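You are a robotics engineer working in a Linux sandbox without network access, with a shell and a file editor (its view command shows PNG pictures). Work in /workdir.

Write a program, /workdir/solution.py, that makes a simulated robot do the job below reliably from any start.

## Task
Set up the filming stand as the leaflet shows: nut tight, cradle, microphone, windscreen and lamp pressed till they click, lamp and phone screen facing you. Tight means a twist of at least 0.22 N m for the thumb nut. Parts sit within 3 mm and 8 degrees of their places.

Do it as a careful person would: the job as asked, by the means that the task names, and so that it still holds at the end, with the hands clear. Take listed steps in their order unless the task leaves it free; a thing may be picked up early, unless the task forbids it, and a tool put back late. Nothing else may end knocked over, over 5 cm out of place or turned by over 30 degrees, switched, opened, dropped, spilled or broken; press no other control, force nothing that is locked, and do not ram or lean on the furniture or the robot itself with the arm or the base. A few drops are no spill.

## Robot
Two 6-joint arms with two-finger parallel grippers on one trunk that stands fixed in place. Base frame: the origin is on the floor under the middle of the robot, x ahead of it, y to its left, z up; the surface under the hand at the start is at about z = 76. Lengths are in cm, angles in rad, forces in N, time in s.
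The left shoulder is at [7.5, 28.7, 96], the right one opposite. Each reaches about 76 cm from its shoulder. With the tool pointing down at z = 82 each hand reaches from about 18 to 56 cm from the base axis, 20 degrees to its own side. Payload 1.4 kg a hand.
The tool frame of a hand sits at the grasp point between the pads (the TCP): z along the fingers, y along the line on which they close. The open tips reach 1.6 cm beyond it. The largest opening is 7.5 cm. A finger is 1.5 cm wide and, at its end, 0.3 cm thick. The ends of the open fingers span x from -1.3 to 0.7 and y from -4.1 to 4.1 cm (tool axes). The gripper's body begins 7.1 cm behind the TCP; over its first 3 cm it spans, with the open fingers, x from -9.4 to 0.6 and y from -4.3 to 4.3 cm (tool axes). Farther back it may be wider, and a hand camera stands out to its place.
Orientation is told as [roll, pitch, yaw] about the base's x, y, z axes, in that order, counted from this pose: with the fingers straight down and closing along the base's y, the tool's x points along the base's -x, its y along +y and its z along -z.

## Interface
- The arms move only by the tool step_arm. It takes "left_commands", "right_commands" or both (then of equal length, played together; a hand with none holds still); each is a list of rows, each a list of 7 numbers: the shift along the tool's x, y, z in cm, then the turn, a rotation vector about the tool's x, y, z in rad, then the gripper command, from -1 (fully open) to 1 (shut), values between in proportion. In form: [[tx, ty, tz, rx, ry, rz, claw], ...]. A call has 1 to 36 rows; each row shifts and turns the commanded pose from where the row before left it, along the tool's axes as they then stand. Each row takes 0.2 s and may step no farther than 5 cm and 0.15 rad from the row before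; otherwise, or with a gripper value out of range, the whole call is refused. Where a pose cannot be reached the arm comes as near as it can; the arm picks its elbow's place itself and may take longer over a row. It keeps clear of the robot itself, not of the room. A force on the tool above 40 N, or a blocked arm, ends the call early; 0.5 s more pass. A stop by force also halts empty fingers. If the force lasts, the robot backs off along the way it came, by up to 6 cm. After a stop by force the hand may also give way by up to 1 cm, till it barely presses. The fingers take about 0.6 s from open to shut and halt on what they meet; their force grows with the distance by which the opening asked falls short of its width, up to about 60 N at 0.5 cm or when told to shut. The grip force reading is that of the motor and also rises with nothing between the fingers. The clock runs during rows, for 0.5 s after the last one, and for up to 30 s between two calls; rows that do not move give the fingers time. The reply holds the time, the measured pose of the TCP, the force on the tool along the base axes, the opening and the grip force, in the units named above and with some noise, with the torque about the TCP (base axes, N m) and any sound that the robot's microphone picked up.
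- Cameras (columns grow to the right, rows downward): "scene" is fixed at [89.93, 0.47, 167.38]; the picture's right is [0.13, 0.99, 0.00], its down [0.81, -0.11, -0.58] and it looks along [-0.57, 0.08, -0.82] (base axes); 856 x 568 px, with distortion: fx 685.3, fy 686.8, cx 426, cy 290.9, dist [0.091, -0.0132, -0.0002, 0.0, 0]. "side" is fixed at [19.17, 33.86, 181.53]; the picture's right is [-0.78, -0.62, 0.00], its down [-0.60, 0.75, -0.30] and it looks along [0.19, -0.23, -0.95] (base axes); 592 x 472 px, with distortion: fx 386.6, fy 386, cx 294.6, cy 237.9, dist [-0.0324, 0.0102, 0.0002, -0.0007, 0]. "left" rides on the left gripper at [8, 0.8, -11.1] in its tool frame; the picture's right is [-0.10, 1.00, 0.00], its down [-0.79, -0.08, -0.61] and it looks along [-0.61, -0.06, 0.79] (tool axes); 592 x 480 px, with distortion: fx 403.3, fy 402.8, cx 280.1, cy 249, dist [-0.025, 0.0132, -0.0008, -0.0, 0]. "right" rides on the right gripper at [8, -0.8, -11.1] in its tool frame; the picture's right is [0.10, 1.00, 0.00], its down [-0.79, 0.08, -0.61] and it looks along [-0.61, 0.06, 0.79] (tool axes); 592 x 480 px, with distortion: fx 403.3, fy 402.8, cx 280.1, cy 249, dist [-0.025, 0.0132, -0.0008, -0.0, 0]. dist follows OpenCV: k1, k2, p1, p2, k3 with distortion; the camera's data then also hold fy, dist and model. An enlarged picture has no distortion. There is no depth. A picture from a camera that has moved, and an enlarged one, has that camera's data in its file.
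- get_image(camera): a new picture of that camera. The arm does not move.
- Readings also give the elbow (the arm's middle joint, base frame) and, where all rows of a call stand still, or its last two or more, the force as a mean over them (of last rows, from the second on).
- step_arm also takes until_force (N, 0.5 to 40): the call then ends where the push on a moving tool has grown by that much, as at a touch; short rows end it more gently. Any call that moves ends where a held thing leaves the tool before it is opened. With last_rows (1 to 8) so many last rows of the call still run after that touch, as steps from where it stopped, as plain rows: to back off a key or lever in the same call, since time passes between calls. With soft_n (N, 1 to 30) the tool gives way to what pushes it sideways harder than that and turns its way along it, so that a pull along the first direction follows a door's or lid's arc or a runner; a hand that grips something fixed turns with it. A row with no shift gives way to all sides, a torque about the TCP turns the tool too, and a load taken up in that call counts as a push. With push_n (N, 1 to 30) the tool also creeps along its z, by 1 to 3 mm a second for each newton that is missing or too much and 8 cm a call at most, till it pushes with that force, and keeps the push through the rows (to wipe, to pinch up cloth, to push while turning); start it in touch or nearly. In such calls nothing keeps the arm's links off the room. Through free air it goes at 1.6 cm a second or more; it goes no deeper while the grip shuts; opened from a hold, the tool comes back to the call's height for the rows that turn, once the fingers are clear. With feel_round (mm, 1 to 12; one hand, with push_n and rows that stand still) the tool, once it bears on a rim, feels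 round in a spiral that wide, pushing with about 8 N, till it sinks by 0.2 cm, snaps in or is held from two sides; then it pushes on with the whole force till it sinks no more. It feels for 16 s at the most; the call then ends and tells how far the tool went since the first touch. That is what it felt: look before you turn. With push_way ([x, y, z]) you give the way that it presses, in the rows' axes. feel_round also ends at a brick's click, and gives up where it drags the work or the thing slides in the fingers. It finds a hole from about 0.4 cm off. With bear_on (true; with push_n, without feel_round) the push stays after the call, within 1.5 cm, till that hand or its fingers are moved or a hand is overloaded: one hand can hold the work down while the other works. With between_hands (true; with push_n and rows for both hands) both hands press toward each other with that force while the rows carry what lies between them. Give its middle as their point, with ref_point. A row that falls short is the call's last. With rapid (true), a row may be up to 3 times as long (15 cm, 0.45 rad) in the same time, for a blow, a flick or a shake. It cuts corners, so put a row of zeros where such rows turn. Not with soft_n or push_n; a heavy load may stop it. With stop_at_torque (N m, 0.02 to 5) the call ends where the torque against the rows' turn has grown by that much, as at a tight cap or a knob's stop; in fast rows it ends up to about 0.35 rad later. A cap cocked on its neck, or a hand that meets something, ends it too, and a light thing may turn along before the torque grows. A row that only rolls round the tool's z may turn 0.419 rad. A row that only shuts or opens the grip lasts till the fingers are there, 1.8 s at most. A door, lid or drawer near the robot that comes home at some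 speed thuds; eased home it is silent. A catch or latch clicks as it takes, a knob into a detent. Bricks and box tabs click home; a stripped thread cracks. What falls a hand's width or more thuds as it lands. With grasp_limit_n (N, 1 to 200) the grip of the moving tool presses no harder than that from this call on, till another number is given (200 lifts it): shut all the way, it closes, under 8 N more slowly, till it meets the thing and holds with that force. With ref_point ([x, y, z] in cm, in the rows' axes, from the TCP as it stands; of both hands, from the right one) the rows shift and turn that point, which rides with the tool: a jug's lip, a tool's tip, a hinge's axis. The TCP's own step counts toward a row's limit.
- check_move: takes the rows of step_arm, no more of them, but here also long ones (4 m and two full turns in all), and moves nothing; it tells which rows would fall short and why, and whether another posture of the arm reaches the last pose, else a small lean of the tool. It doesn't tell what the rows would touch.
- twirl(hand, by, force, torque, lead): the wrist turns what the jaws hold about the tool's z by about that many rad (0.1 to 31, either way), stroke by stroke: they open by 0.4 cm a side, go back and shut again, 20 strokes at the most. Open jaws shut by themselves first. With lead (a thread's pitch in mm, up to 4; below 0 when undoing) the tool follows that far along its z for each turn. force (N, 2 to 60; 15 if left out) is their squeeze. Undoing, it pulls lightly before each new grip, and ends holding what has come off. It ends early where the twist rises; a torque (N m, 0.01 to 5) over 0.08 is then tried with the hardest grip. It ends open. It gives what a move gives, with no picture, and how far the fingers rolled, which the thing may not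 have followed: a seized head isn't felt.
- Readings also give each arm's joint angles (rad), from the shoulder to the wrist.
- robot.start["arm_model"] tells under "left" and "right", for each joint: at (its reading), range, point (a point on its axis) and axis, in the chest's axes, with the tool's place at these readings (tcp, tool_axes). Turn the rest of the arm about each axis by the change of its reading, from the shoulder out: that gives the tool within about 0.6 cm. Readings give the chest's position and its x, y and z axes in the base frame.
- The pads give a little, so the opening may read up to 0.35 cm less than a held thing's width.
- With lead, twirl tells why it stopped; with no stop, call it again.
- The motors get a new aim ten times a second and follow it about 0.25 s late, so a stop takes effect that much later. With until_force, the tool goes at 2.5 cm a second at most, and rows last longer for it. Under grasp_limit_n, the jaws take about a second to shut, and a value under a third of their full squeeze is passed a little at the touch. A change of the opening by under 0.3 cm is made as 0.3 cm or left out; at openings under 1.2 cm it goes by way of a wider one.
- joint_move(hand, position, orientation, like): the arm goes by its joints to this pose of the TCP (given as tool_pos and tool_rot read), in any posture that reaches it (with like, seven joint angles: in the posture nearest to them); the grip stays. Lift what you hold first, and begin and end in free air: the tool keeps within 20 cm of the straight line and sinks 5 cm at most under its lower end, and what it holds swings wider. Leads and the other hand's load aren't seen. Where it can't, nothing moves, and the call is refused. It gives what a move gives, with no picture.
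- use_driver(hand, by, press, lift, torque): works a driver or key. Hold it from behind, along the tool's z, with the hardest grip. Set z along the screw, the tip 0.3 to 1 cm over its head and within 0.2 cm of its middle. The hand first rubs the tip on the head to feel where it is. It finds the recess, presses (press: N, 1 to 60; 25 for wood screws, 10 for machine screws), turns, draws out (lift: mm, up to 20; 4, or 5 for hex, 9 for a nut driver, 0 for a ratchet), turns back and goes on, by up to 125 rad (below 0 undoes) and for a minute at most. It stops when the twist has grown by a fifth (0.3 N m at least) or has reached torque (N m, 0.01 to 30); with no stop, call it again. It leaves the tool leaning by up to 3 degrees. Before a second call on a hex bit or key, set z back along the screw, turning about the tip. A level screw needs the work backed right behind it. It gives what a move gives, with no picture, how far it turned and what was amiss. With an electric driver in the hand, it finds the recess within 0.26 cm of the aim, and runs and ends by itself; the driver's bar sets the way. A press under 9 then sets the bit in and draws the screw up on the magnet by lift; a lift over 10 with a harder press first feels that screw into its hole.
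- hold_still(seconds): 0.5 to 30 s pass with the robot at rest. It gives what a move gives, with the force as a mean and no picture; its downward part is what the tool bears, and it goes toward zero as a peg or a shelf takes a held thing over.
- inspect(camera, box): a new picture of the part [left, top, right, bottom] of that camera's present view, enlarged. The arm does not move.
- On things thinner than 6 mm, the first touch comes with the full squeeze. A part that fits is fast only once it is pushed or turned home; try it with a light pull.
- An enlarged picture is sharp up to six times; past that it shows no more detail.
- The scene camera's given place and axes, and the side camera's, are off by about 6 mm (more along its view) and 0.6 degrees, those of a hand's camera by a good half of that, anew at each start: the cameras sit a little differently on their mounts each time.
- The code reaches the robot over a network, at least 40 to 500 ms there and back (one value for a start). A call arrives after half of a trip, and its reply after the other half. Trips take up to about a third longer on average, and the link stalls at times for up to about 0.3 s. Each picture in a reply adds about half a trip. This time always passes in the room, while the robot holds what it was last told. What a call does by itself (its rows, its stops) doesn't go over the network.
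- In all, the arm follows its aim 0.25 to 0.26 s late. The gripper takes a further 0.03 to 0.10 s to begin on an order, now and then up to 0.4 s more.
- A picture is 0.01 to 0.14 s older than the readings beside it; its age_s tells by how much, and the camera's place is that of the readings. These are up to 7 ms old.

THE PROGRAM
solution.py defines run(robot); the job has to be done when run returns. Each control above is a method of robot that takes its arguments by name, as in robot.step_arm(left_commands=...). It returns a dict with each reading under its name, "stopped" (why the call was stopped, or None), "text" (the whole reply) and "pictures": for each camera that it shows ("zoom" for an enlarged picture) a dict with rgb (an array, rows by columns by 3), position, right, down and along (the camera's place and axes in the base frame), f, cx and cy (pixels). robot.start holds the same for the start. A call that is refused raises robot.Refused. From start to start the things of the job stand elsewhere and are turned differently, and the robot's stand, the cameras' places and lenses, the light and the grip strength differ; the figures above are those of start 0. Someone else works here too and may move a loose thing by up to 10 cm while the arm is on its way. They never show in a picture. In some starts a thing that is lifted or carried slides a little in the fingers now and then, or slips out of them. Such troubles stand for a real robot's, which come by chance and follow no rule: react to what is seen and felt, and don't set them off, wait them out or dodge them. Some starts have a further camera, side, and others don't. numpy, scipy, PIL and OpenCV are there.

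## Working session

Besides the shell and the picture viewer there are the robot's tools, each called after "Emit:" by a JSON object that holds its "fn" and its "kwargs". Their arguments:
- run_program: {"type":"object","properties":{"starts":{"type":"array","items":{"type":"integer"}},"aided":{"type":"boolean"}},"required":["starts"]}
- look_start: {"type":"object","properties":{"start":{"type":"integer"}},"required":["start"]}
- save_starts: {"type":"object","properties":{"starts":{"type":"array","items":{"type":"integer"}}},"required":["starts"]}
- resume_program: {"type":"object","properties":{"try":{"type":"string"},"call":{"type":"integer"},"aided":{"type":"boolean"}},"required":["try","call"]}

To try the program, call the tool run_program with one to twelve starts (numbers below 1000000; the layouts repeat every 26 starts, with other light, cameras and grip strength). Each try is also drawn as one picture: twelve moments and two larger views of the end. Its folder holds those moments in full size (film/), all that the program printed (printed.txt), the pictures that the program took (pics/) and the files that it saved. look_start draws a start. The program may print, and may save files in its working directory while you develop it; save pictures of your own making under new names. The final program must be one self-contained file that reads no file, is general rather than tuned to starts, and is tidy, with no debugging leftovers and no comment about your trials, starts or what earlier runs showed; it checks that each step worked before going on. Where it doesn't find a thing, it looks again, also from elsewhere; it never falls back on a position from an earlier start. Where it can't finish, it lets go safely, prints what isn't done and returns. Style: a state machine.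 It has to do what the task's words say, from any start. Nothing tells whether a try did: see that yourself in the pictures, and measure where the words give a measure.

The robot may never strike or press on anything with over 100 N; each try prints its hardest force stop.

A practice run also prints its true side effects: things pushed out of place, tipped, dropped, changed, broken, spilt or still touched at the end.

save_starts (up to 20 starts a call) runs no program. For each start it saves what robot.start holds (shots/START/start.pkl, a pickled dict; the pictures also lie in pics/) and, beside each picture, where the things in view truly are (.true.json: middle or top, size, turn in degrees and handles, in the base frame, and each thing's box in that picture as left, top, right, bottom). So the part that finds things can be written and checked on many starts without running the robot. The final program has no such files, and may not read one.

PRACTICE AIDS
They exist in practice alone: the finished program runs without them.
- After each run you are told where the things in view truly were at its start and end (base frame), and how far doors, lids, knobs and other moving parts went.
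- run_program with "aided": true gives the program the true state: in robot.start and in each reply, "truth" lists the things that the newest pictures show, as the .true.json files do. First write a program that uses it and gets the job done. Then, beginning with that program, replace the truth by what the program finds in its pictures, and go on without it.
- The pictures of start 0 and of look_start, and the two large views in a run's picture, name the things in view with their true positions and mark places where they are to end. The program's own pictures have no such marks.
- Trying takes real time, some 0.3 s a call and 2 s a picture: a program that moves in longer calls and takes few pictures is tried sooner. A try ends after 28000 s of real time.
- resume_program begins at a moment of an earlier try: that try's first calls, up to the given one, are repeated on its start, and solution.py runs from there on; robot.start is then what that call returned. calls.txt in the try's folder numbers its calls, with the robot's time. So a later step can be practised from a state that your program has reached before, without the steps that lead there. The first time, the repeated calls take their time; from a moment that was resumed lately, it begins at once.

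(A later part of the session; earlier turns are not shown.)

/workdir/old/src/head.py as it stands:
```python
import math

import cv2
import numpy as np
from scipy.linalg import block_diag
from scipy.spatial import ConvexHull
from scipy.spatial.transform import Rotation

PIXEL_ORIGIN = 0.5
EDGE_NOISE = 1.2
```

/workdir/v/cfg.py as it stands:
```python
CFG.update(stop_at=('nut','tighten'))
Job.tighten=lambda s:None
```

```bash
cd /workdir; tail -32 runs/015_start0/log.txt | cut -c1-260; echo; cat runs/015_start1/log.txt | cut -c1-200
```

```text
  25 see remote 0.73 [right:0.62 scene:0.73] inhand 
== 25 remote plan clock 48 real 51 cpu 11
  route R3.3[0.  1.  2.1] [ 49.9 -29.5  81.5] h4 l24 > [ 31.2 -11.7  78.8] h-30 l24 _ L3.3[-0.   1.4  2. ] [ 30.9 -11.5  78.7] h-30 l44 > [45.3 11.2 80.2] h-90 l44 cost 5.5
== 25 remote set_down clock 48 real 51 cpu 12
  28 see remote 0.62 [right:0.72] inhand [0.1 0.3 0.2]mm [-0.1 -0.1 -0. ]
  29 settle True in 1 err [ 0.2  1.6 -0.1] 0.4deg margin 0.77
  33 see remote 0.81 [right:0.69] togrip [ -8.2   0.3 -62.5]mm [ 0.2 -0.1 -0.1]
== 33 remote plan clock 70 real 76 cpu 13
  route L3.3[-0.   1.4  2. ] [ 31.  -11.5  78.7] h-30 l44 > [45.3 11.2 80.2] h-91 l44 cost 1.2
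== 33 remote pick clock 70 real 76 cpu 13
  41 see remote 0.84 [left:0.73 right:0.72 scene:0.53 side:0.77] togrip [-10.2   4.7 -64.8]mm [-0.7  1.1  0.4]
  !! SETBACK the left hand fell short
== 43 remote recover clock 93 real 94 cpu 14
== 43 remote plan clock 93 real 94 cpu 14
  route L3.3[-0.   1.4  2. ] [ 30.9 -11.5  78.7] h-30 l44 > [45.3 11.2 80. ] h-91 l44 cost 1.2
== 43 remote pick clock 93 real 94 cpu 14
  49 see remote 0.85 [left:0.66 right:0.69 scene:0.57 side:0.77] togrip [ -8.4  -0.8 -66.7]mm [-0.   0.3  0.3]
  !! SETBACK the left hand fell short
== 51 remote recover clock 100 real 100 cpu 15
== 51 remote plan clock 100 real 100 cpu 15
  route L3.3[-0.   1.4  2. ] [ 30.9 -11.5  78.7] h-30 l44 > [45.4 11.2 80. ] h-91 l44 cost 1.2
== 51 remote pick clock 100 real 100 cpu 15
  57 see remote 0.83 [left:0.68 right:0.73 scene:0.58 side:0.77] togrip [ -9.3  -0.5 -66.8]mm [0.  0.4 0.4]
  !! SETBACK the left hand fell short
== 59 remote recover clock 107 real 107 cpu 16
== 59 remote plan clock 107 real 107 cpu 16
  route L3.3[-0.   1.4  2. ] [ 30.9 -11.5  78.7] h-30 l44 > [45.4 11.2 80. ] h-91 l44 cost 1.2
== 59 remote pick clock 107 real 107 cpu 16
  65 see remote 0.83 [left:0.68 right:0.71 scene:0.58 side:0.78] togrip [-16.6  -3.  -69.7]mm [ 0.7 -0.7 -0. ]
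  !! SETBACK the left hand fell short
== 67 remote recover clock 114 real 114 cpu 17
== 67 end clock 114 real 114 cpu 17

== 0 remote survey clock 0 real 0 cpu 0
  find [0.68 0.55 0.73 0.69] win 0.74 [31.1 31.3] nut 0.70 [ 44.3 -19.3] rem 0.70 [ 38.7 -27.3] cra 0.68 [ 28.5 -26.5] mic 0.47 [42.3 28. ]
== 6 remote plan clock 16 real 20 cpu 8
  route R3.3[-0.  -0.5  2. ] [ 38.3 -27.4  78.9] h16 l44 > [44.4  4.5 80.3] h90 l44 cost 1.6
== 6 remote pick clock 16 real 20 cpu 8
  10 see remote 0.79 [right:0.70 side:0.71] togrip [-10.2  -0.8 -69. ]mm [-2.6  1.3 -2. ]
  13 settle True in 3 err [0.3 1.4 0.2] 0.5deg margin 0.30
  14 see remote 0.79 [right:0.67] togrip [  0.1   2.4 -27.7]mm [-0.4 -0.1 -0.3]
  17 settle True in 3 err [ 0.2 -0.3 -0.3] 0.4deg margin 0.35
  18 see remote 0.76 [right:0.67] togrip [ 0.5 -1.1  0.3]mm [ 0.3 -0.   0.1]
  18 settle True in 0 err [ 0.1 -1.1 -0.6] 0.3deg margin 0.35
  19 grip right 0.0 20 -> 3.22 16.3
  21 see remote 0.72 [right:0.73] inhand 
== 21 remote plan clock 41 real 42 cpu 10
  route R3.3[-0.  -0.5  2. ] [ 38.1 -27.5  81.7] h11 l44 > [44.4  4.5 80.1] h90 l43 cost 0.9
== 21 remote seat clock 41 real 42 cpu 10
  26 see remote 0.68 [right:0.66 left:0.64 scene:0.67] inhand [ 0.1 -1.4  0.1]mm [-1.  -1.1 -1. ] toseat [ 0.5 -6.1 31.2]mm [-2.1 -0.9 -1.5] sd [0.27 0.38 0.25]
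  32 settle False in 6 err [-0.6 -0.1 -0.8] 0.2deg margin 0.73
  35 see remote 0.73 [right:0.70 left:0.50 scene:0.62] inhand [-0.   0.2 -0.1]mm [-0.1  0.1 -0.1] toseat [-2.5  0.5  4.6]mm [-0.4  0.1  0.4] sd [0.23 0.31 0.23]
  41 settle False in 6 err [-0.3  0.1 -1.2] 0.7deg margin 0.74
  42 see remote 0.57 [right:0.70] inhand [-0.1  0.1 -0. ]mm [0.  0.1 0.1] toseat [-0.7 -0.5  4.8]mm [-0.7 -0.  -0.2] sd [0.32 0.45 0.29]
  48 settle False in 6 err [-0.6 -0.5 -2.3] 0.8deg margin 0.74
  49 see remote 0.57 [right:0.70] inhand [-0.1  0.1 -0. ]mm [0.  0.1 0.1] toseat [-0.7 -0.5  4.8]mm [-0.7  0.1 -0.1] sd [0.31 0.47 0.28]
  55 settle False in 6 err [-0.7 -0.5 -2.2] 0.7deg margin 0.74
  56 see remote 0.58 [right:0.70] inhand [-0.   0.1 -0. ]mm [0.  0.1 0.1] toseat [-0.8 -0.5  4.9]mm [-0.6  0.3  0. ] sd [0.28 0.47 0.26]
  60 see remote 0.75 [right:0.70 left:0.55 scene:0.58] inhand [0.1 0.1 0. ]mm [-0.  -0.7 -0.3] toseat [2.4 2.7 4.8]mm [ 0.4 -1.1 -0.1] sd [0.23 0.31 0.22]
== 60 remote release clock 79 real 95 cpu 13
  66 see remote 0.72 [right:0.70 left:0.58 scene:0.65 side:0.47] toseat [-0.4 -0.4  1. ]mm [ 0.1  0.2 -0.2] sd [0.19 0.23 0.22]
== 66 bar plan clock 83 real 101 cpu 14
  route L3.0[-0.   0.5  1. ] [30.2  6.6 78.6] h-90 l24 > [50.   5.6 83.7] h-90 l24 cost 1.4
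== 66 bar pick clock 83 real 101 cpu 14
  72 see bar 0.86 [left:0.69 scene:0.63 side:0.62] togrip [ -4.2  -0.2 -72.6]mm [ 0.3  0.9 -0.1]
  75 settle True in 3 err [ 0.1  0.6 -0.7] 0.1deg margin 0.85
  76 see bar 0.89 [left:0.70] togrip [  1.1  -0.6 -27. ]mm [0.  0.1 0.3]
  78 settle True in 2 err [0.3 0.3 0.7] 0.5deg margin 0.86
  79 see bar 0.87 [left:0.73] togrip [ 1.4  2.  -1.1]mm [ 0.1  0.3 -0.3]
  80 settle True in 1 err [0.7 0.2 0.5] 0.4deg margin 0.86
  81 grip left 0.0 60 -> 2.96 55.2
  84 see bar 0.84 [left:0.72 scene:0.59] inhand 
== 84 bar plan clock 112 real 127 cpu 16
  route L3.0[-0.   0.5  1.1] [29.8  7.  81.3] h-92 l23 > [50.   5.6 83.6] h-91 l24 cost 0.9
== 84 bar seat clock 112 real 127 cpu 16
  89 see bar 0.83 [left:0.66 right:0.57 scene:0.73] inhand [-0.1 -1.1 -0.5]mm [ 0.1  0.4 -0. ] toseat [-5.3 -2.3 76.2]mm [ 1.3  1.1 -0.2] sd [0.27 0.36 0.26]
  92 settle True in 3 err [-0.2  0.1 -0.8] 0.4deg margin 0.36
  95 see bar 0.84 [left:0.71 right:0.60 scene:0.76] inhand [0.  0.2 0.1]mm [-0.  -0.1  0. ] toseat [-0.6  0.4 54.8]mm [-0.2  0.  -0.4] sd [0.24 0.3  0.23]
  101 settle False in 6 err [ 0.2 -0.4 -0.5] 0.9deg margin 0.37
  102 see bar 0.86 [left:0.71] inhand [0.  0.1 0. ]mm [-0.1  0.1  0.1] toseat [ 0.  -0.5 56.4]mm [-0.9  0.2  0.1] sd [0.38 0.4  0.39]
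  106 see bar 0.83 [left:0.72 right:0.77 scene:0.67] inhand [ 0. -0.  0.]mm [ 0.1 -0.3 -0. ] toseat [-0.1  0.5  0.1]mm [-0.5 -0.1 -0. ] sd [0.2  0.28 0.21]
== 106 bar release clock 139 real 169 cpu 19
  112 see bar 0.77 [left:0.70 right:0.70 scene:0.63 side:0.59] toseat [0.3 0.5 3.1]mm [13.9  1.1  0.2] sd [0.18 0.21 0.22]
== 112 nut plan clock 143 real 176 cpu 20
  route R3.5[-0.6  0.2  2. ] [ 43.7 -19.   78.5] h-16 l34 > [49.5  4.7 87.5] h45 l34 cost 1.1
== 112 nut pick clock 143 real 176 cpu 20
  117 see nut 0.84 [right:0.70] togrip [ -7.7   1.  -71.1]mm [ 0.2  0.7 -0.3]
  119 settle True in 2 err [ 0.2 -0.3 -0.3] 0.2deg margin 0.88
  120 see nut 0.86 [right:0.70] togrip [  0.9   1.6 -28. ]mm [-0.3 -0.3 -0.5]
  123 settle False in 3 err [-1.6 -1.  -1.6] 0.4deg margin 0.91
  124 see nut 0.85 [right:0.71] togrip [ 1.8 -0.6  0.6]mm [0.2 0.3 0.3]
  125 settle True in 1 err [-0.3  0.1 -0.8] 0.5deg margin 0.91
  126 grip right 0.0 20 -> 3.42 16.2
  128 see nut 0.87 [right:0.72] inhand 
== 128 nut plan clock 175 real 203 cpu 22
  route R3.5[-0.6  0.2  2. ] [ 43.5 -19.1  81.3] h-17 l33 > [49.5  4.7 87.5] h45 l34 cost 0.7
== 128 nut seat clock 175 real 203 cpu 22
  131 see nut 0.83 [right:0.76 scene:0.66] inhand [-0.3  0.1  0.2]mm [ 0.  -0.2 -0.8] toseat [-2.7 -0.8 51.8]mm [-0.   0.8 -1.3] sd [0.29 0.38 0.3 ]
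  137 settle False in 6 err [ 0.5 -2.1 -2.7] 0.4deg margin 0.49
  140 see nut 0.79 [right:0.77 left:0.73 scene:0.70] inhand [-0.1  0.   0.1]mm [-0.1 -0.  -1. ] toseat [-1.4  0.6 23.5]mm [ 0.   0.5 -1. ] sd [0.24 0.29 0.24]
  143 settle True in 3 err [-0.4 -0.4  0.3] 0.4deg margin 0.49
  144 see nut 0.86 [right:0.76] inhand [-0.  0.  0.]mm [0. 0. 0.] toseat [-0.8  1.  26.3]mm [-0.3  0.2 -0.2] sd [0.36 0.4  0.36]
  150 settle False in 6 err [1.8 0.3 1.5] 1.0deg margin 0.49
  151 see nut 0.86 [right:0.77] inhand [ 0.1 -0.  -0. ]mm [ 0.1 -0.   0. ] toseat [ 1.1 -1.  27.8]mm [-0.7 -0.3 -0.4] sd [0.41 0.46 0.4 ]
  157 settle False in 6 err [-1.1 -1.6 -1.5] 0.9deg margin 0.50
  158 see nut 0.86 [right:0.78] inhand [ 0.  0. -0.]mm [-0.  -0.   0.1] toseat [-2.3  0.6 24.9]mm [-0.2  0.3 -0.7] sd [0.43 0.47 0.4 ]
  162 see nut 0.78 [right:0.76 left:0.82 scene:0.71] inhand [-0.1  0.   0.1]mm [-0.2 -0.3  0.2] toseat [ 0.3 -0.1  1.2]mm [-0.3 -0.7  0. ] sd [0.24 0.28 0.23]
== 162 nut tighten clock 209 real 253 cpu 25
halted
== 162 end clock 209 real 253 cpu 25
```

```bash
cd /workdir && ls && wc -l src/*.py dev.py && cat build.sh mk.sh
```

```text
__pycache__
armdata.pkl
build.sh
cad.json
cad0.py
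cadfit.py
camfix.pkl
dev.py
exp.py
finger.npy
mk.sh
mont.py
old
par.sh
pics
refit.py
runs
shots
solution.py
src
start0
t1.py
t2.py
t3.py
t4.py
t5.py
t6.py
t7.py
t8.py
tools.py
v
  164 src/arm.py
  108 src/belief.py
   94 src/grasp.py
   41 src/hand.py
   19 src/head.py
  201 src/job.py
  145 src/kin.py
   82 src/parts.py
  233 src/plan.py
  148 src/shape.py
  252 src/vision.py
  211 src/world.py
  127 dev.py
 1825 total
#!/bin/bash
# build.sh [extra files] -> solution.py
cd /workdir; F=""; for f in head kin shape parts hand grasp belief vision arm world plan job; do [ -f src/$f.py ] && F="$F src/$f.py"; done; cat $F "$@" > solution.py; python3 -m py_compile solution.py
#!/bin/bash
# mk.sh "python cfg statements" [extra files]
cd /workdir; echo "$1" > v/cfg.py; shift; ./build.sh dev.py v/cfg.py "$@"
```

```bash
cd /workdir && cat src/head.py src/kin.py src/shape.py src/parts.py
```

```text
"""Sets up the filming stand with two soft arms.

Every thing, camera and arm has a pose in one shared estimate (Belief), which is corrected by fitting the
things' edges to pictures (Fit). Arm drives a hand to a true pose against its joints' friction, Planner picks
grasps and ways, and Job is the state machine that works through the leaflet. Lengths are in cm.
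"""
import contextlib
import itertools
import math
from collections import namedtuple

import cv2
import numpy as np
from scipy.spatial import ConvexHull, cKDTree
from scipy.spatial.transform import Rotation

HANDS = ('left', 'right')
X, Y, Z = np.eye(3)
TOOL_DOWN = np.diag([-1.0, 1.0, -1.0])


# ---------------------------------------------------------------- geometry (all of it takes stacks as well)

def skew(v):
    K = np.zeros(np.shape(v) + (3,))
    K[..., [2, 0, 1], [1, 2, 0]] = v
    return K - K.swapaxes(-1, -2)


def rot(vector):
    """Rotation matrix of a rotation vector."""
    K, half_turns = skew(vector), np.linalg.norm(vector, axis=-1)[..., None, None] / math.pi
    return np.eye(3) + np.sinc(half_turns) * K + 0.5 * np.sinc(half_turns / 2) ** 2 * K @ K


def rotvec(matrix):
    return Rotation.from_matrix(matrix).as_rotvec()


def pose(position=(0, 0, 0), rotation=np.eye(3)):
    T = np.zeros(np.broadcast_shapes(np.shape(position)[:-1], np.shape(rotation)[:-2]) + (4, 4))
    T[..., :3, :3], T[..., :3, 3], T[..., 3, 3] = rotation, position, 1
    return T


def turn(axis, degrees):
    """Pose of a turn about an axis through the origin."""
    return pose(rotation=rot(np.radians(degrees)[..., None] * axis))


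def inv(T):
    R = T[..., :3, :3].swapaxes(-1, -2)
    return pose(-(R @ T[..., :3, 3:])[..., 0], R)


def apply(T, points):
    """Points moved by a pose; a stack of poses gives a stack of point lists."""
    shift = T[..., :3, 3] if T.ndim == 2 or np.ndim(points) == 1 else T[..., None, :3, 3]
    return np.asarray(points, float) @ T[..., :3, :3].swapaxes(-1, -2) + shift


def screw(twist):
    """Pose reached along a twist (shift at the origin, rotation vector)."""
    K, angle = skew(twist[..., 3:]), np.linalg.norm(twist[..., 3:], axis=-1)[..., None, None] + 1e-4
    V = np.eye(3) + (1 - np.cos(angle)) / angle ** 2 * K + (angle - np.sin(angle)) / angle ** 3 * K @ K
    return pose((V @ twist[..., :3, None])[..., 0], rot(twist[..., 3:]))


def adjoint(T):
    """Takes twists from a pose's own axes to those that it is given in."""
    A = np.zeros((6, 6))
    A[:3, :3] = A[3:, 3:] = T[:3, :3]
    A[:3, 3:] = skew(T[:3, 3]) @ T[:3, :3]
    return A


def between(A, B, shares):
    """Poses on the straight way from A to B."""
    shares = np.asarray(shares, float)[..., None]
    spin = rotvec(B[:3, :3] @ A[:3, :3].T)
    return pose(A[:3, 3] + shares * (B[:3, 3] - A[:3, 3]), rot(shares * spin) @ A[:3, :3])


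def angle_between(A, B):
    cosine = ((A[..., :3, :3] * B[..., :3, :3]).sum((-1, -2)) - 1) / 2
    return np.degrees(np.arccos(np.clip(cosine, -1, 1)))


def length(v):
    return np.linalg.norm(v, axis=-1)


def unit(v):
    return np.asarray(v, float) / np.maximum(length(v), 1e-12)[..., None]


def wrap(angle):
    return (angle + math.pi) % (2 * math.pi) - math.pi


def tool_pose(position, heading=0.0, lean=0.0, roll=0.0):
    """Tool that leans from straight down toward the heading and is then rolled about its z (degrees)."""
    return pose(position) @ turn(Z, heading) @ turn(-Y, lean) @ pose(rotation=TOOL_DOWN) @ turn(Z, roll)


class Chain:
    """Kinematics of one arm, from the robot's own arm model."""
    USED = [0, 1, 3, 4, 5, 6]

    def __init__(self, model, chest):
        self.zero = np.array(model['at'])[self.USED]
        self.limits = np.array(model['range'])[self.USED]
        self.points = np.array(model['point'])[self.USED] + chest
        self.axes = unit(np.array(model['axis'])[self.USED])
        u, _, vt = np.linalg.svd(np.array(model['tool_axes']).T)
        self.tool = pose(np.array(model['tcp']) + chest, u @ vt)
        a, b = self.axes[4:]
        self.wrist = self.points[4] + a * np.linalg.lstsq(np.c_[a, -b], self.points[5] - self.points[4], rcond=None)[0][0]

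    def links(self, q):
        """The motion of each link from the model's posture."""
        R = rot((q - self.zero)[..., None] * self.axes)
        links = pose(self.points - (R @ self.points[..., None])[..., 0], R)
        for k in range(1, 6):
            links[..., k, :, :] = links[..., k - 1, :, :] @ links[..., k, :, :]
        return links

    def forward(self, q):
        return self.links(q)[..., 5, :, :] @ self.tool

    def twists(self, q):
        """The tool's twist for each joint's turn, as columns."""
        links = self.links(q)
        axes = (links[:, :3, :3] @ self.axes[..., None])[..., 0]
        points = (links[:, :3, :3] @ self.points[..., None])[..., 0] + links[:, :3, 3]
        return np.c_[np.cross(points, axes), axes].T

    def inverse(self, T):
        """Joint angles for a tool pose, elbow up; the elbow comes out straight where it is out of reach."""
        p, w = self.points, self.axes
        radial = np.cross(w[1], Z)
        flat = lambda v: v @ radial - 1j * v[..., 2]
        motion = T @ inv(self.tool)
        wrist = apply(motion, self.wrist) - p[0]
        swing = wrap(np.arctan2(wrist[..., 1], wrist[..., 0]) - math.atan2(radial[1], radial[0]))
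        back = rot(-swing[..., None] * Z)
        wrist, R = (back @ wrist[..., None])[..., 0] + p[0], back @ motion[..., :3, :3]
        pitch = np.angle(flat(R @ w[5]) / flat(w[5]))
        reach = flat(wrist - p[1]) - flat(self.wrist - p[3]) * np.exp(1j * pitch)
        upper, fore = flat(p[2] - p[1]), flat(p[3] - p[2])
        cosine = (abs(reach) ** 2 - abs(upper) ** 2 - abs(fore) ** 2) / (2 * abs(upper * fore))
        elbow = np.arccos(np.clip(cosine, -1, 1)) - np.angle(fore / upper)
        shoulder = np.angle(reach / (upper + fore * np.exp(1j * elbow)))
        R = rot(-pitch[..., None] * w[1]) @ R
        yaw = np.arctan2(R @ w[5] @ np.cross(w[4], w[5]), R @ w[5] @ w[5])
        spun = rot(-yaw[..., None] * w[4]) @ R @ w[4]
        roll = np.arctan2(spun @ np.cross(w[5], w[4]), spun @ w[4])
        q = self.zero + np.stack([swing * w[0][2], shoulder, elbow, pitch - shoulder - elbow, yaw, roll], -1)
        return self.limits.mean(1) + wrap(q - self.limits.mean(1))

    def margin(self, q):
        """How far the joints keep from their ends, the elbow from straight and the wrist from its lock (rad)."""
        room = np.minimum(q - self.limits[:, 0], self.limits[:, 1] - q) - [0, 0, 0, 0, 0.2, 0]
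        return np.minimum(room.min(-1), 0.6 * (q[..., 2] - 0.25))


# ---------------------------------------------------------------- shapes

DARK, LIGHT, RED, METAL, WOOD = range(5)
TONES = np.array([[-1, 0], [1, 0], [0, 1], [0, 0], [0, 0.6]])  # brightness and redness


def circle(radius, sides=48):
    a = np.arange(sides) * 2 * math.pi / sides
    return radius * np.c_[np.cos(a), np.sin(a)]


def rectangle(depth, width, corner=0.0, steps=4):
    quadrants = [(1, 1), (-1, 1), (-1, -1), (1, -1)]
    if not corner:
        return np.array(quadrants) * [depth / 2, width / 2]
    arc = np.linspace(0, math.pi / 2, steps + 1)
    return np.vstack([np.multiply(s, [depth / 2 - corner, width / 2 - corner])
                      + corner * np.c_[np.cos(arc + k * math.pi / 2), np.sin(arc + k * math.pi / 2)]
                      for k, s in enumerate(quadrants)])


def inset(outline, by):
    """A convex outline with each side moved inward."""
    side = unit(np.roll(outline, -1, 0) - outline)
    inward = np.c_[-side[:, 1], side[:, 0]]
    before = np.roll(inward, 1, 0)
    return outline + by * (inward + before) / (1 + (inward * before).sum(1, keepdims=True))


def at_height(outline, z):
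    return np.c_[outline, np.full(len(outline), float(z))]


def prism(outline, profile):
    """Rings of an outline, for a profile of (inset, height)."""
    return np.array([at_height(inset(outline, by), z) for by, z in profile])


def lathe(profile, sides=48):
    """Rings of a turned body, for a profile of (radius, height)."""
    return np.array([at_height(circle(r, sides), z) for r, z in profile])


def box(x, y, z):
    """Rings of a box with these spans."""
    return prism(rectangle(x[1] - x[0], y[1] - y[0]) + [np.mean(x), np.mean(y)], [(0, z[0]), (0, z[1])])


def rod(a, b, radius):
    """Rings of a rod from a to b."""
    axes = np.linalg.svd(np.subtract(b, a)[None])[2][1:]
    return np.array([end + circle(radius, 8) @ axes for end in (a, b)])


def rounded(bottom, top, radius):
    """Profile of a slab with rounded rims."""
    arc = [(radius * (1 - math.sin(a)), radius * (1 - math.cos(a))) for a in np.linspace(0, math.pi / 2, 4)]
    return [(by, bottom + h) for by, h in arc] + [(by, top - h) for by, h in arc[::-1]]


class Shape:
    """A thing's edges (to find it in pictures), convex solids (for hiding and clearance) and points on them."""

    def __init__(self, grain=0.5):
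        self.ends, self.normals = np.zeros((2, 0, 2, 3))
        self.tones, self.drawn = np.zeros((0, 2), int), np.zeros(0, bool)
        self.grain, self.solids, self.corners, self.cloud = grain, [], [], np.zeros((0, 3))

    def edges(self, a, b, left, right, tones, T, creases=True):
        """Edges from a to b, with the normals and tones of the faces to their left and right."""
        ends = np.stack([a, b], -2).reshape(-1, 2, 3)
        normals = np.stack([np.broadcast_to(n, np.shape(a)) for n in (left, right)], -2).reshape(-1, 2, 3)
        tones = np.stack([np.broadcast_to(t, np.shape(a)[:-1]) for t in tones], -1).reshape(-1, 2)
        sharp = creases & ((normals[:, 0] * normals[:, 1]).sum(1) < 0.55)
        self.drawn = np.r_[self.drawn, sharp | (tones[:, 0] != tones[:, 1])]
        self.ends = np.concatenate([self.ends, apply(T, ends)])
        self.normals = np.concatenate([self.normals, normals @ T[:3, :3].T])
        self.tones = np.concatenate([self.tones, tones])
        return self

    def solid(self, rings, T=np.eye(4)):
        """The convex solid round these rings."""
        rings = apply(T, rings)
        points = rings.reshape(-1, 3)
        self.corners.append(points)
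        planes = np.unique(ConvexHull(points).equations.round(3), axis=0)
        self.solids.append((planes, points.mean(0), length(points - points.mean(0)).max()))
        spans = [*zip(points, np.roll(rings, 1, 1).reshape(-1, 3)), *zip(points, rings[1:].reshape(-1, 3))]
        dense = np.vstack([np.linspace(a, b, 2 + int(length(b - a) / self.grain)) for a, b in spans])
        self.cloud = np.r_[self.cloud, dense[np.unique((dense / self.grain * 2).round(), axis=0, return_index=True)[1]]]
        self.half = np.ptp(self.cloud, axis=0) / 2
        self.middle = self.cloud.min(0) + self.half
        return self

    def loft(self, rings, tone, T=np.eye(4), solid=True, base=None, creases=True):
        """A skin over rings, from the lowest up; base is the tone of a surface that it rises from."""
        ahead = np.roll(rings, -1, 1)
        faces = unit(np.cross(ahead[1:] - rings[:-1], rings[1:] - ahead[:-1]))
        band = np.broadcast_to(tone, len(faces))
        cap = np.broadcast_to(Z, faces[:1].shape)
        skin = np.concatenate([-cap if base is None else cap, faces, cap])
        tones = np.r_[band[0] if base is None else base, band, band[-1]][:, None]
        self.edges(rings, ahead, skin[1:], skin[:-1], (tones[1:], tones[:-1]), T, creases)
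        self.edges(rings[:-1], rings[1:], np.roll(faces, 1, 1), faces, (band[:, None], band[:, None]), T, creases)
        return self.solid(rings[:, ::max(1, rings.shape[1] // 16)], T) if solid else self

    def mark(self, outline, z, inside, outside, T=np.eye(4)):
        """A patch or a hole's rim on a face that looks up."""
        ring = at_height(outline, z)
        return self.edges(ring, np.roll(ring, -1, 0), Z, Z, (inside, outside), T)

    def hides(self, eye, points, grow=-0.04):
        """Which points are hidden from the eye (both in the shape's frame)."""
        hidden = np.zeros(len(points), bool)
        rays = points - eye
        ways = unit(rays)
        for planes, middle, radius in self.solids:
            offset = middle - eye
            near = np.flatnonzero(offset @ offset - np.maximum(ways @ offset, 0) ** 2 < (radius + abs(grow)) ** 2)
            if len(near):
                slope = rays[near] @ planes[:, :3].T
                cut = (grow - planes[:, 3] - planes[:, :3] @ eye) / np.where(np.abs(slope) < 1e-9, 1e-9, slope)
                enter = np.where(slope <= -1e-9, cut, 0).max(1)
                leave = np.where(slope > -1e-9, cut, 1).min(1)
                hidden[near] |= (0 < enter) & (enter < np.minimum(leave, 1))
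        return hidden

    def distance(self, points, most):
        """For each list of points (in the shape's frame), about how far the nearest lies outside it."""
        gaps = np.full(len(points), float(most))
        owner, k = np.nonzero((np.abs(points - self.middle) < self.half + most).all(-1))
        points = points[owner, k]
        for planes, middle, radius in self.solids if len(owner) else ():
            near = np.flatnonzero(((points - middle) ** 2).sum(1) < (radius + most) ** 2)
            np.minimum.at(gaps, owner[near], (points[near] @ planes[:, :3].T + planes[:, 3]).max(1))
        return gaps

    def gap(self, other, poses, most):
        """How far another shape keeps from this one at each of these poses (in this one's frame)."""
        gaps = np.full(len(poses), float(most))
        spans = np.abs(poses[:, :3, :3]) @ other.half
        near = (np.abs(apply(poses, other.middle) - self.middle) < self.half + spans + most).all(1)
        if near.any():
            gaps[near] = np.minimum(self.distance(apply(poses[near], other.cloud), most),
                                    other.distance(apply(inv(poses[near]), self.cloud), most))
        return gaps


# ---------------------------------------------------------------- the kit (z is up from each part's base)

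POST, RING = np.array([2.8, 0, 0]), np.array([-2.8, 0, 1.43])  # on the foot
UPRIGHT = turn(-Y, 90)  # stands a slab on its edge, its face toward -x
EGG = np.array([[1.65 * math.sin(a) * (1 - 0.22 * math.cos(a)), -2.5 * math.cos(a)] for a in np.arange(16) * math.pi / 8])


def wedge(near, far, depth):
    return np.array([[depth, far], [-depth, near], [-depth, -near], [depth, -far]]) / 2


def board_shape():
    shape = Shape(1.0).loft(box((-17, 17), (-43, 43), (-0.9, 0)), METAL)
    for y in (7, -9):
        shape.loft(prism(rectangle(5.95, 0.95), [(0, 0), (0, 0.93), (0.1, 1.03)]), WOOD, pose([-12, y, 0]), base=METAL)
    for T, outline, hole in ((pose([-4, -22, 0]), rectangle(3.2, 4.4), rectangle(1.13, 1.13)),
                             (pose([-4, 18, 0]), rectangle(3.2, 3.2), circle(0.47))):
        shape.loft(prism(outline, [(0, 0), (0, 1.21)]), WOOD, T, base=METAL).mark(hole, 1.21, DARK, METAL, T)
    shape.loft(prism(rectangle(9.2, 2.8), [(0, 0), (0, 2.2)]), WOOD, pose([7.5, -32, 0]), base=METAL)
    return shape.loft(lathe([(2.17, 0), (2.17, 1.18)]), WOOD, pose([7, 30, 0]), base=METAL)


def foot_shape():
    T = pose(POST)
    shape = Shape().loft(prism(rectangle(12, 19, 1.82), rounded(0, 1.43, 0.16)), DARK)
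    shape.loft(lathe([(1.99, 1.43), (1.99, 1.82), (1.29, 2.23)]), DARK, T, base=DARK)
    shape.loft(lathe([(1.29, 2.23), (1.29, 5.97), (1.19, 6.07)]), DARK, T, base=DARK)
    shape.loft(prism(wedge(1.88, 1.15, 1.42), [(0, 6.07), (0, 6.76), (0.1, 7.03)]), METAL, T, base=DARK)
    shape.loft(lathe([(0.59, 7.03), (0.59, 9.0)]), METAL, T, base=METAL)
    shape.loft(prism(rectangle(0.545, 1.0), [(0, 9.2), (0, 11.25), (0.08, 11.4)]), METAL, T, base=METAL)
    rim = prism(EGG, [(-0.37, 0), (-0.37, 0.4), (-0.05, 0.4), (-0.05, 0), (0.3, 0)])
    return shape.loft(rim, [RED, RED, RED, DARK], pose(RING), solid=False, base=DARK)


def remote_shape():
    return Shape().loft(prism(EGG, [(0, 0), (0, 1.17)]), LIGHT).mark(circle(0.8) + [0, 0.71], 1.24, RED, LIGHT)


def bar_shape():
    outline = np.array([[1.5, -15.9], [1.5, 11.3], [0.8, 11.9], [-0.8, 11.9], [-1.5, 11.3], [-1.5, -15.9]])
    shape = Shape().loft(prism(outline, [(0, 0), (0, 1)]), METAL)
    shape.mark(wedge(2.01, 1.26, 1.48), 1, DARK, METAL).mark(rectangle(1.15, 1.15) + [0, -13.47], 1, DARK, METAL)
    for radius, inside, outside in ((1.06, RED, METAL), (0.55, METAL, RED), (0.435, DARK, METAL)):
        shape.mark(circle(radius) + [0, 10.5], 1.02, inside, outside)
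    return shape


def nut_shape():
    return Shape().loft(lathe([(1.61, 0), (1.73, 0.12), (1.73, 1.4), (1.61, 1.52)]), RED).mark(circle(0.62), 1.52, DARK, METAL)


def cradle_shape():
    shape = Shape().loft(prism(rectangle(1.59, 7.9), [(0, 0), (0, 3.16)]), DARK).mark(rectangle(0.92, 7.28), 3.16, DARK, METAL)
    return shape.loft(prism(rectangle(1.11, 1.11), [(0.07, -0.91), (0, -0.66), (0, 0)]), METAL)


def microphone_shape():
    body = lathe([(0.95, 0), (1.03, 0.08), (1.03, 3.02), (1.03, 3.33), (1.03, 3.94), (0.95, 4.02)])
    shape = Shape().loft(body, [DARK, DARK, RED, DARK, DARK]).loft(lathe([(0.29, -0.9), (0.36, -0.71), (0.36, 0)]), METAL)
    return shape.loft(lathe([(0.8, 4.02), (0.8, 5.78), (0.52, 6.22)]), METAL, base=DARK)


def windscreen_shape():
    return Shape().loft(lathe([(1.5, 0), (1.7, 0.3), (1.7, 2.19), (1.55, 3.1), (1.09, 3.77), (0.05, 4.0)]), RED)


def phone_shape():
    T = pose(7.35 * Z) @ UPRIGHT
    shape = Shape().loft(prism(rectangle(14.7, 7.2, 0.33, 3), rounded(-0.4, 0.4, 0.31)), RED, T)
    return shape.mark(rectangle(14.0, 6.95), 0.4, DARK, RED, T)


def lamp_shape():
    T = pose(11.35 * Z) @ UPRIGHT
    outer = [(7.72, -0.96), (7.92, -0.88), (8.0, -0.68), (8.0, 0.39), (8.0, 0.65), (7.88, 0.94), (7.59, 1.06)]
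    rings = lathe([(5.89, -0.96), *outer, *[(13.61 - r, z) for r, z in outer[::-1]]], 64)
    shape = Shape(0.8).loft(rings, [DARK] * 4 + [LIGHT] * 7 + [DARK] * 3, T, solid=False, creases=False)
    for k in range(0, 64, 4):
        shape.solid(rings[[1, 3, 5, 7, 8, 10, 12, 14]][:, [k, (k + 4) % 64]].swapaxes(0, 1), T)
    return shape.loft(lathe([(1.18, 0), (1.18, 3.2)]), DARK)
```

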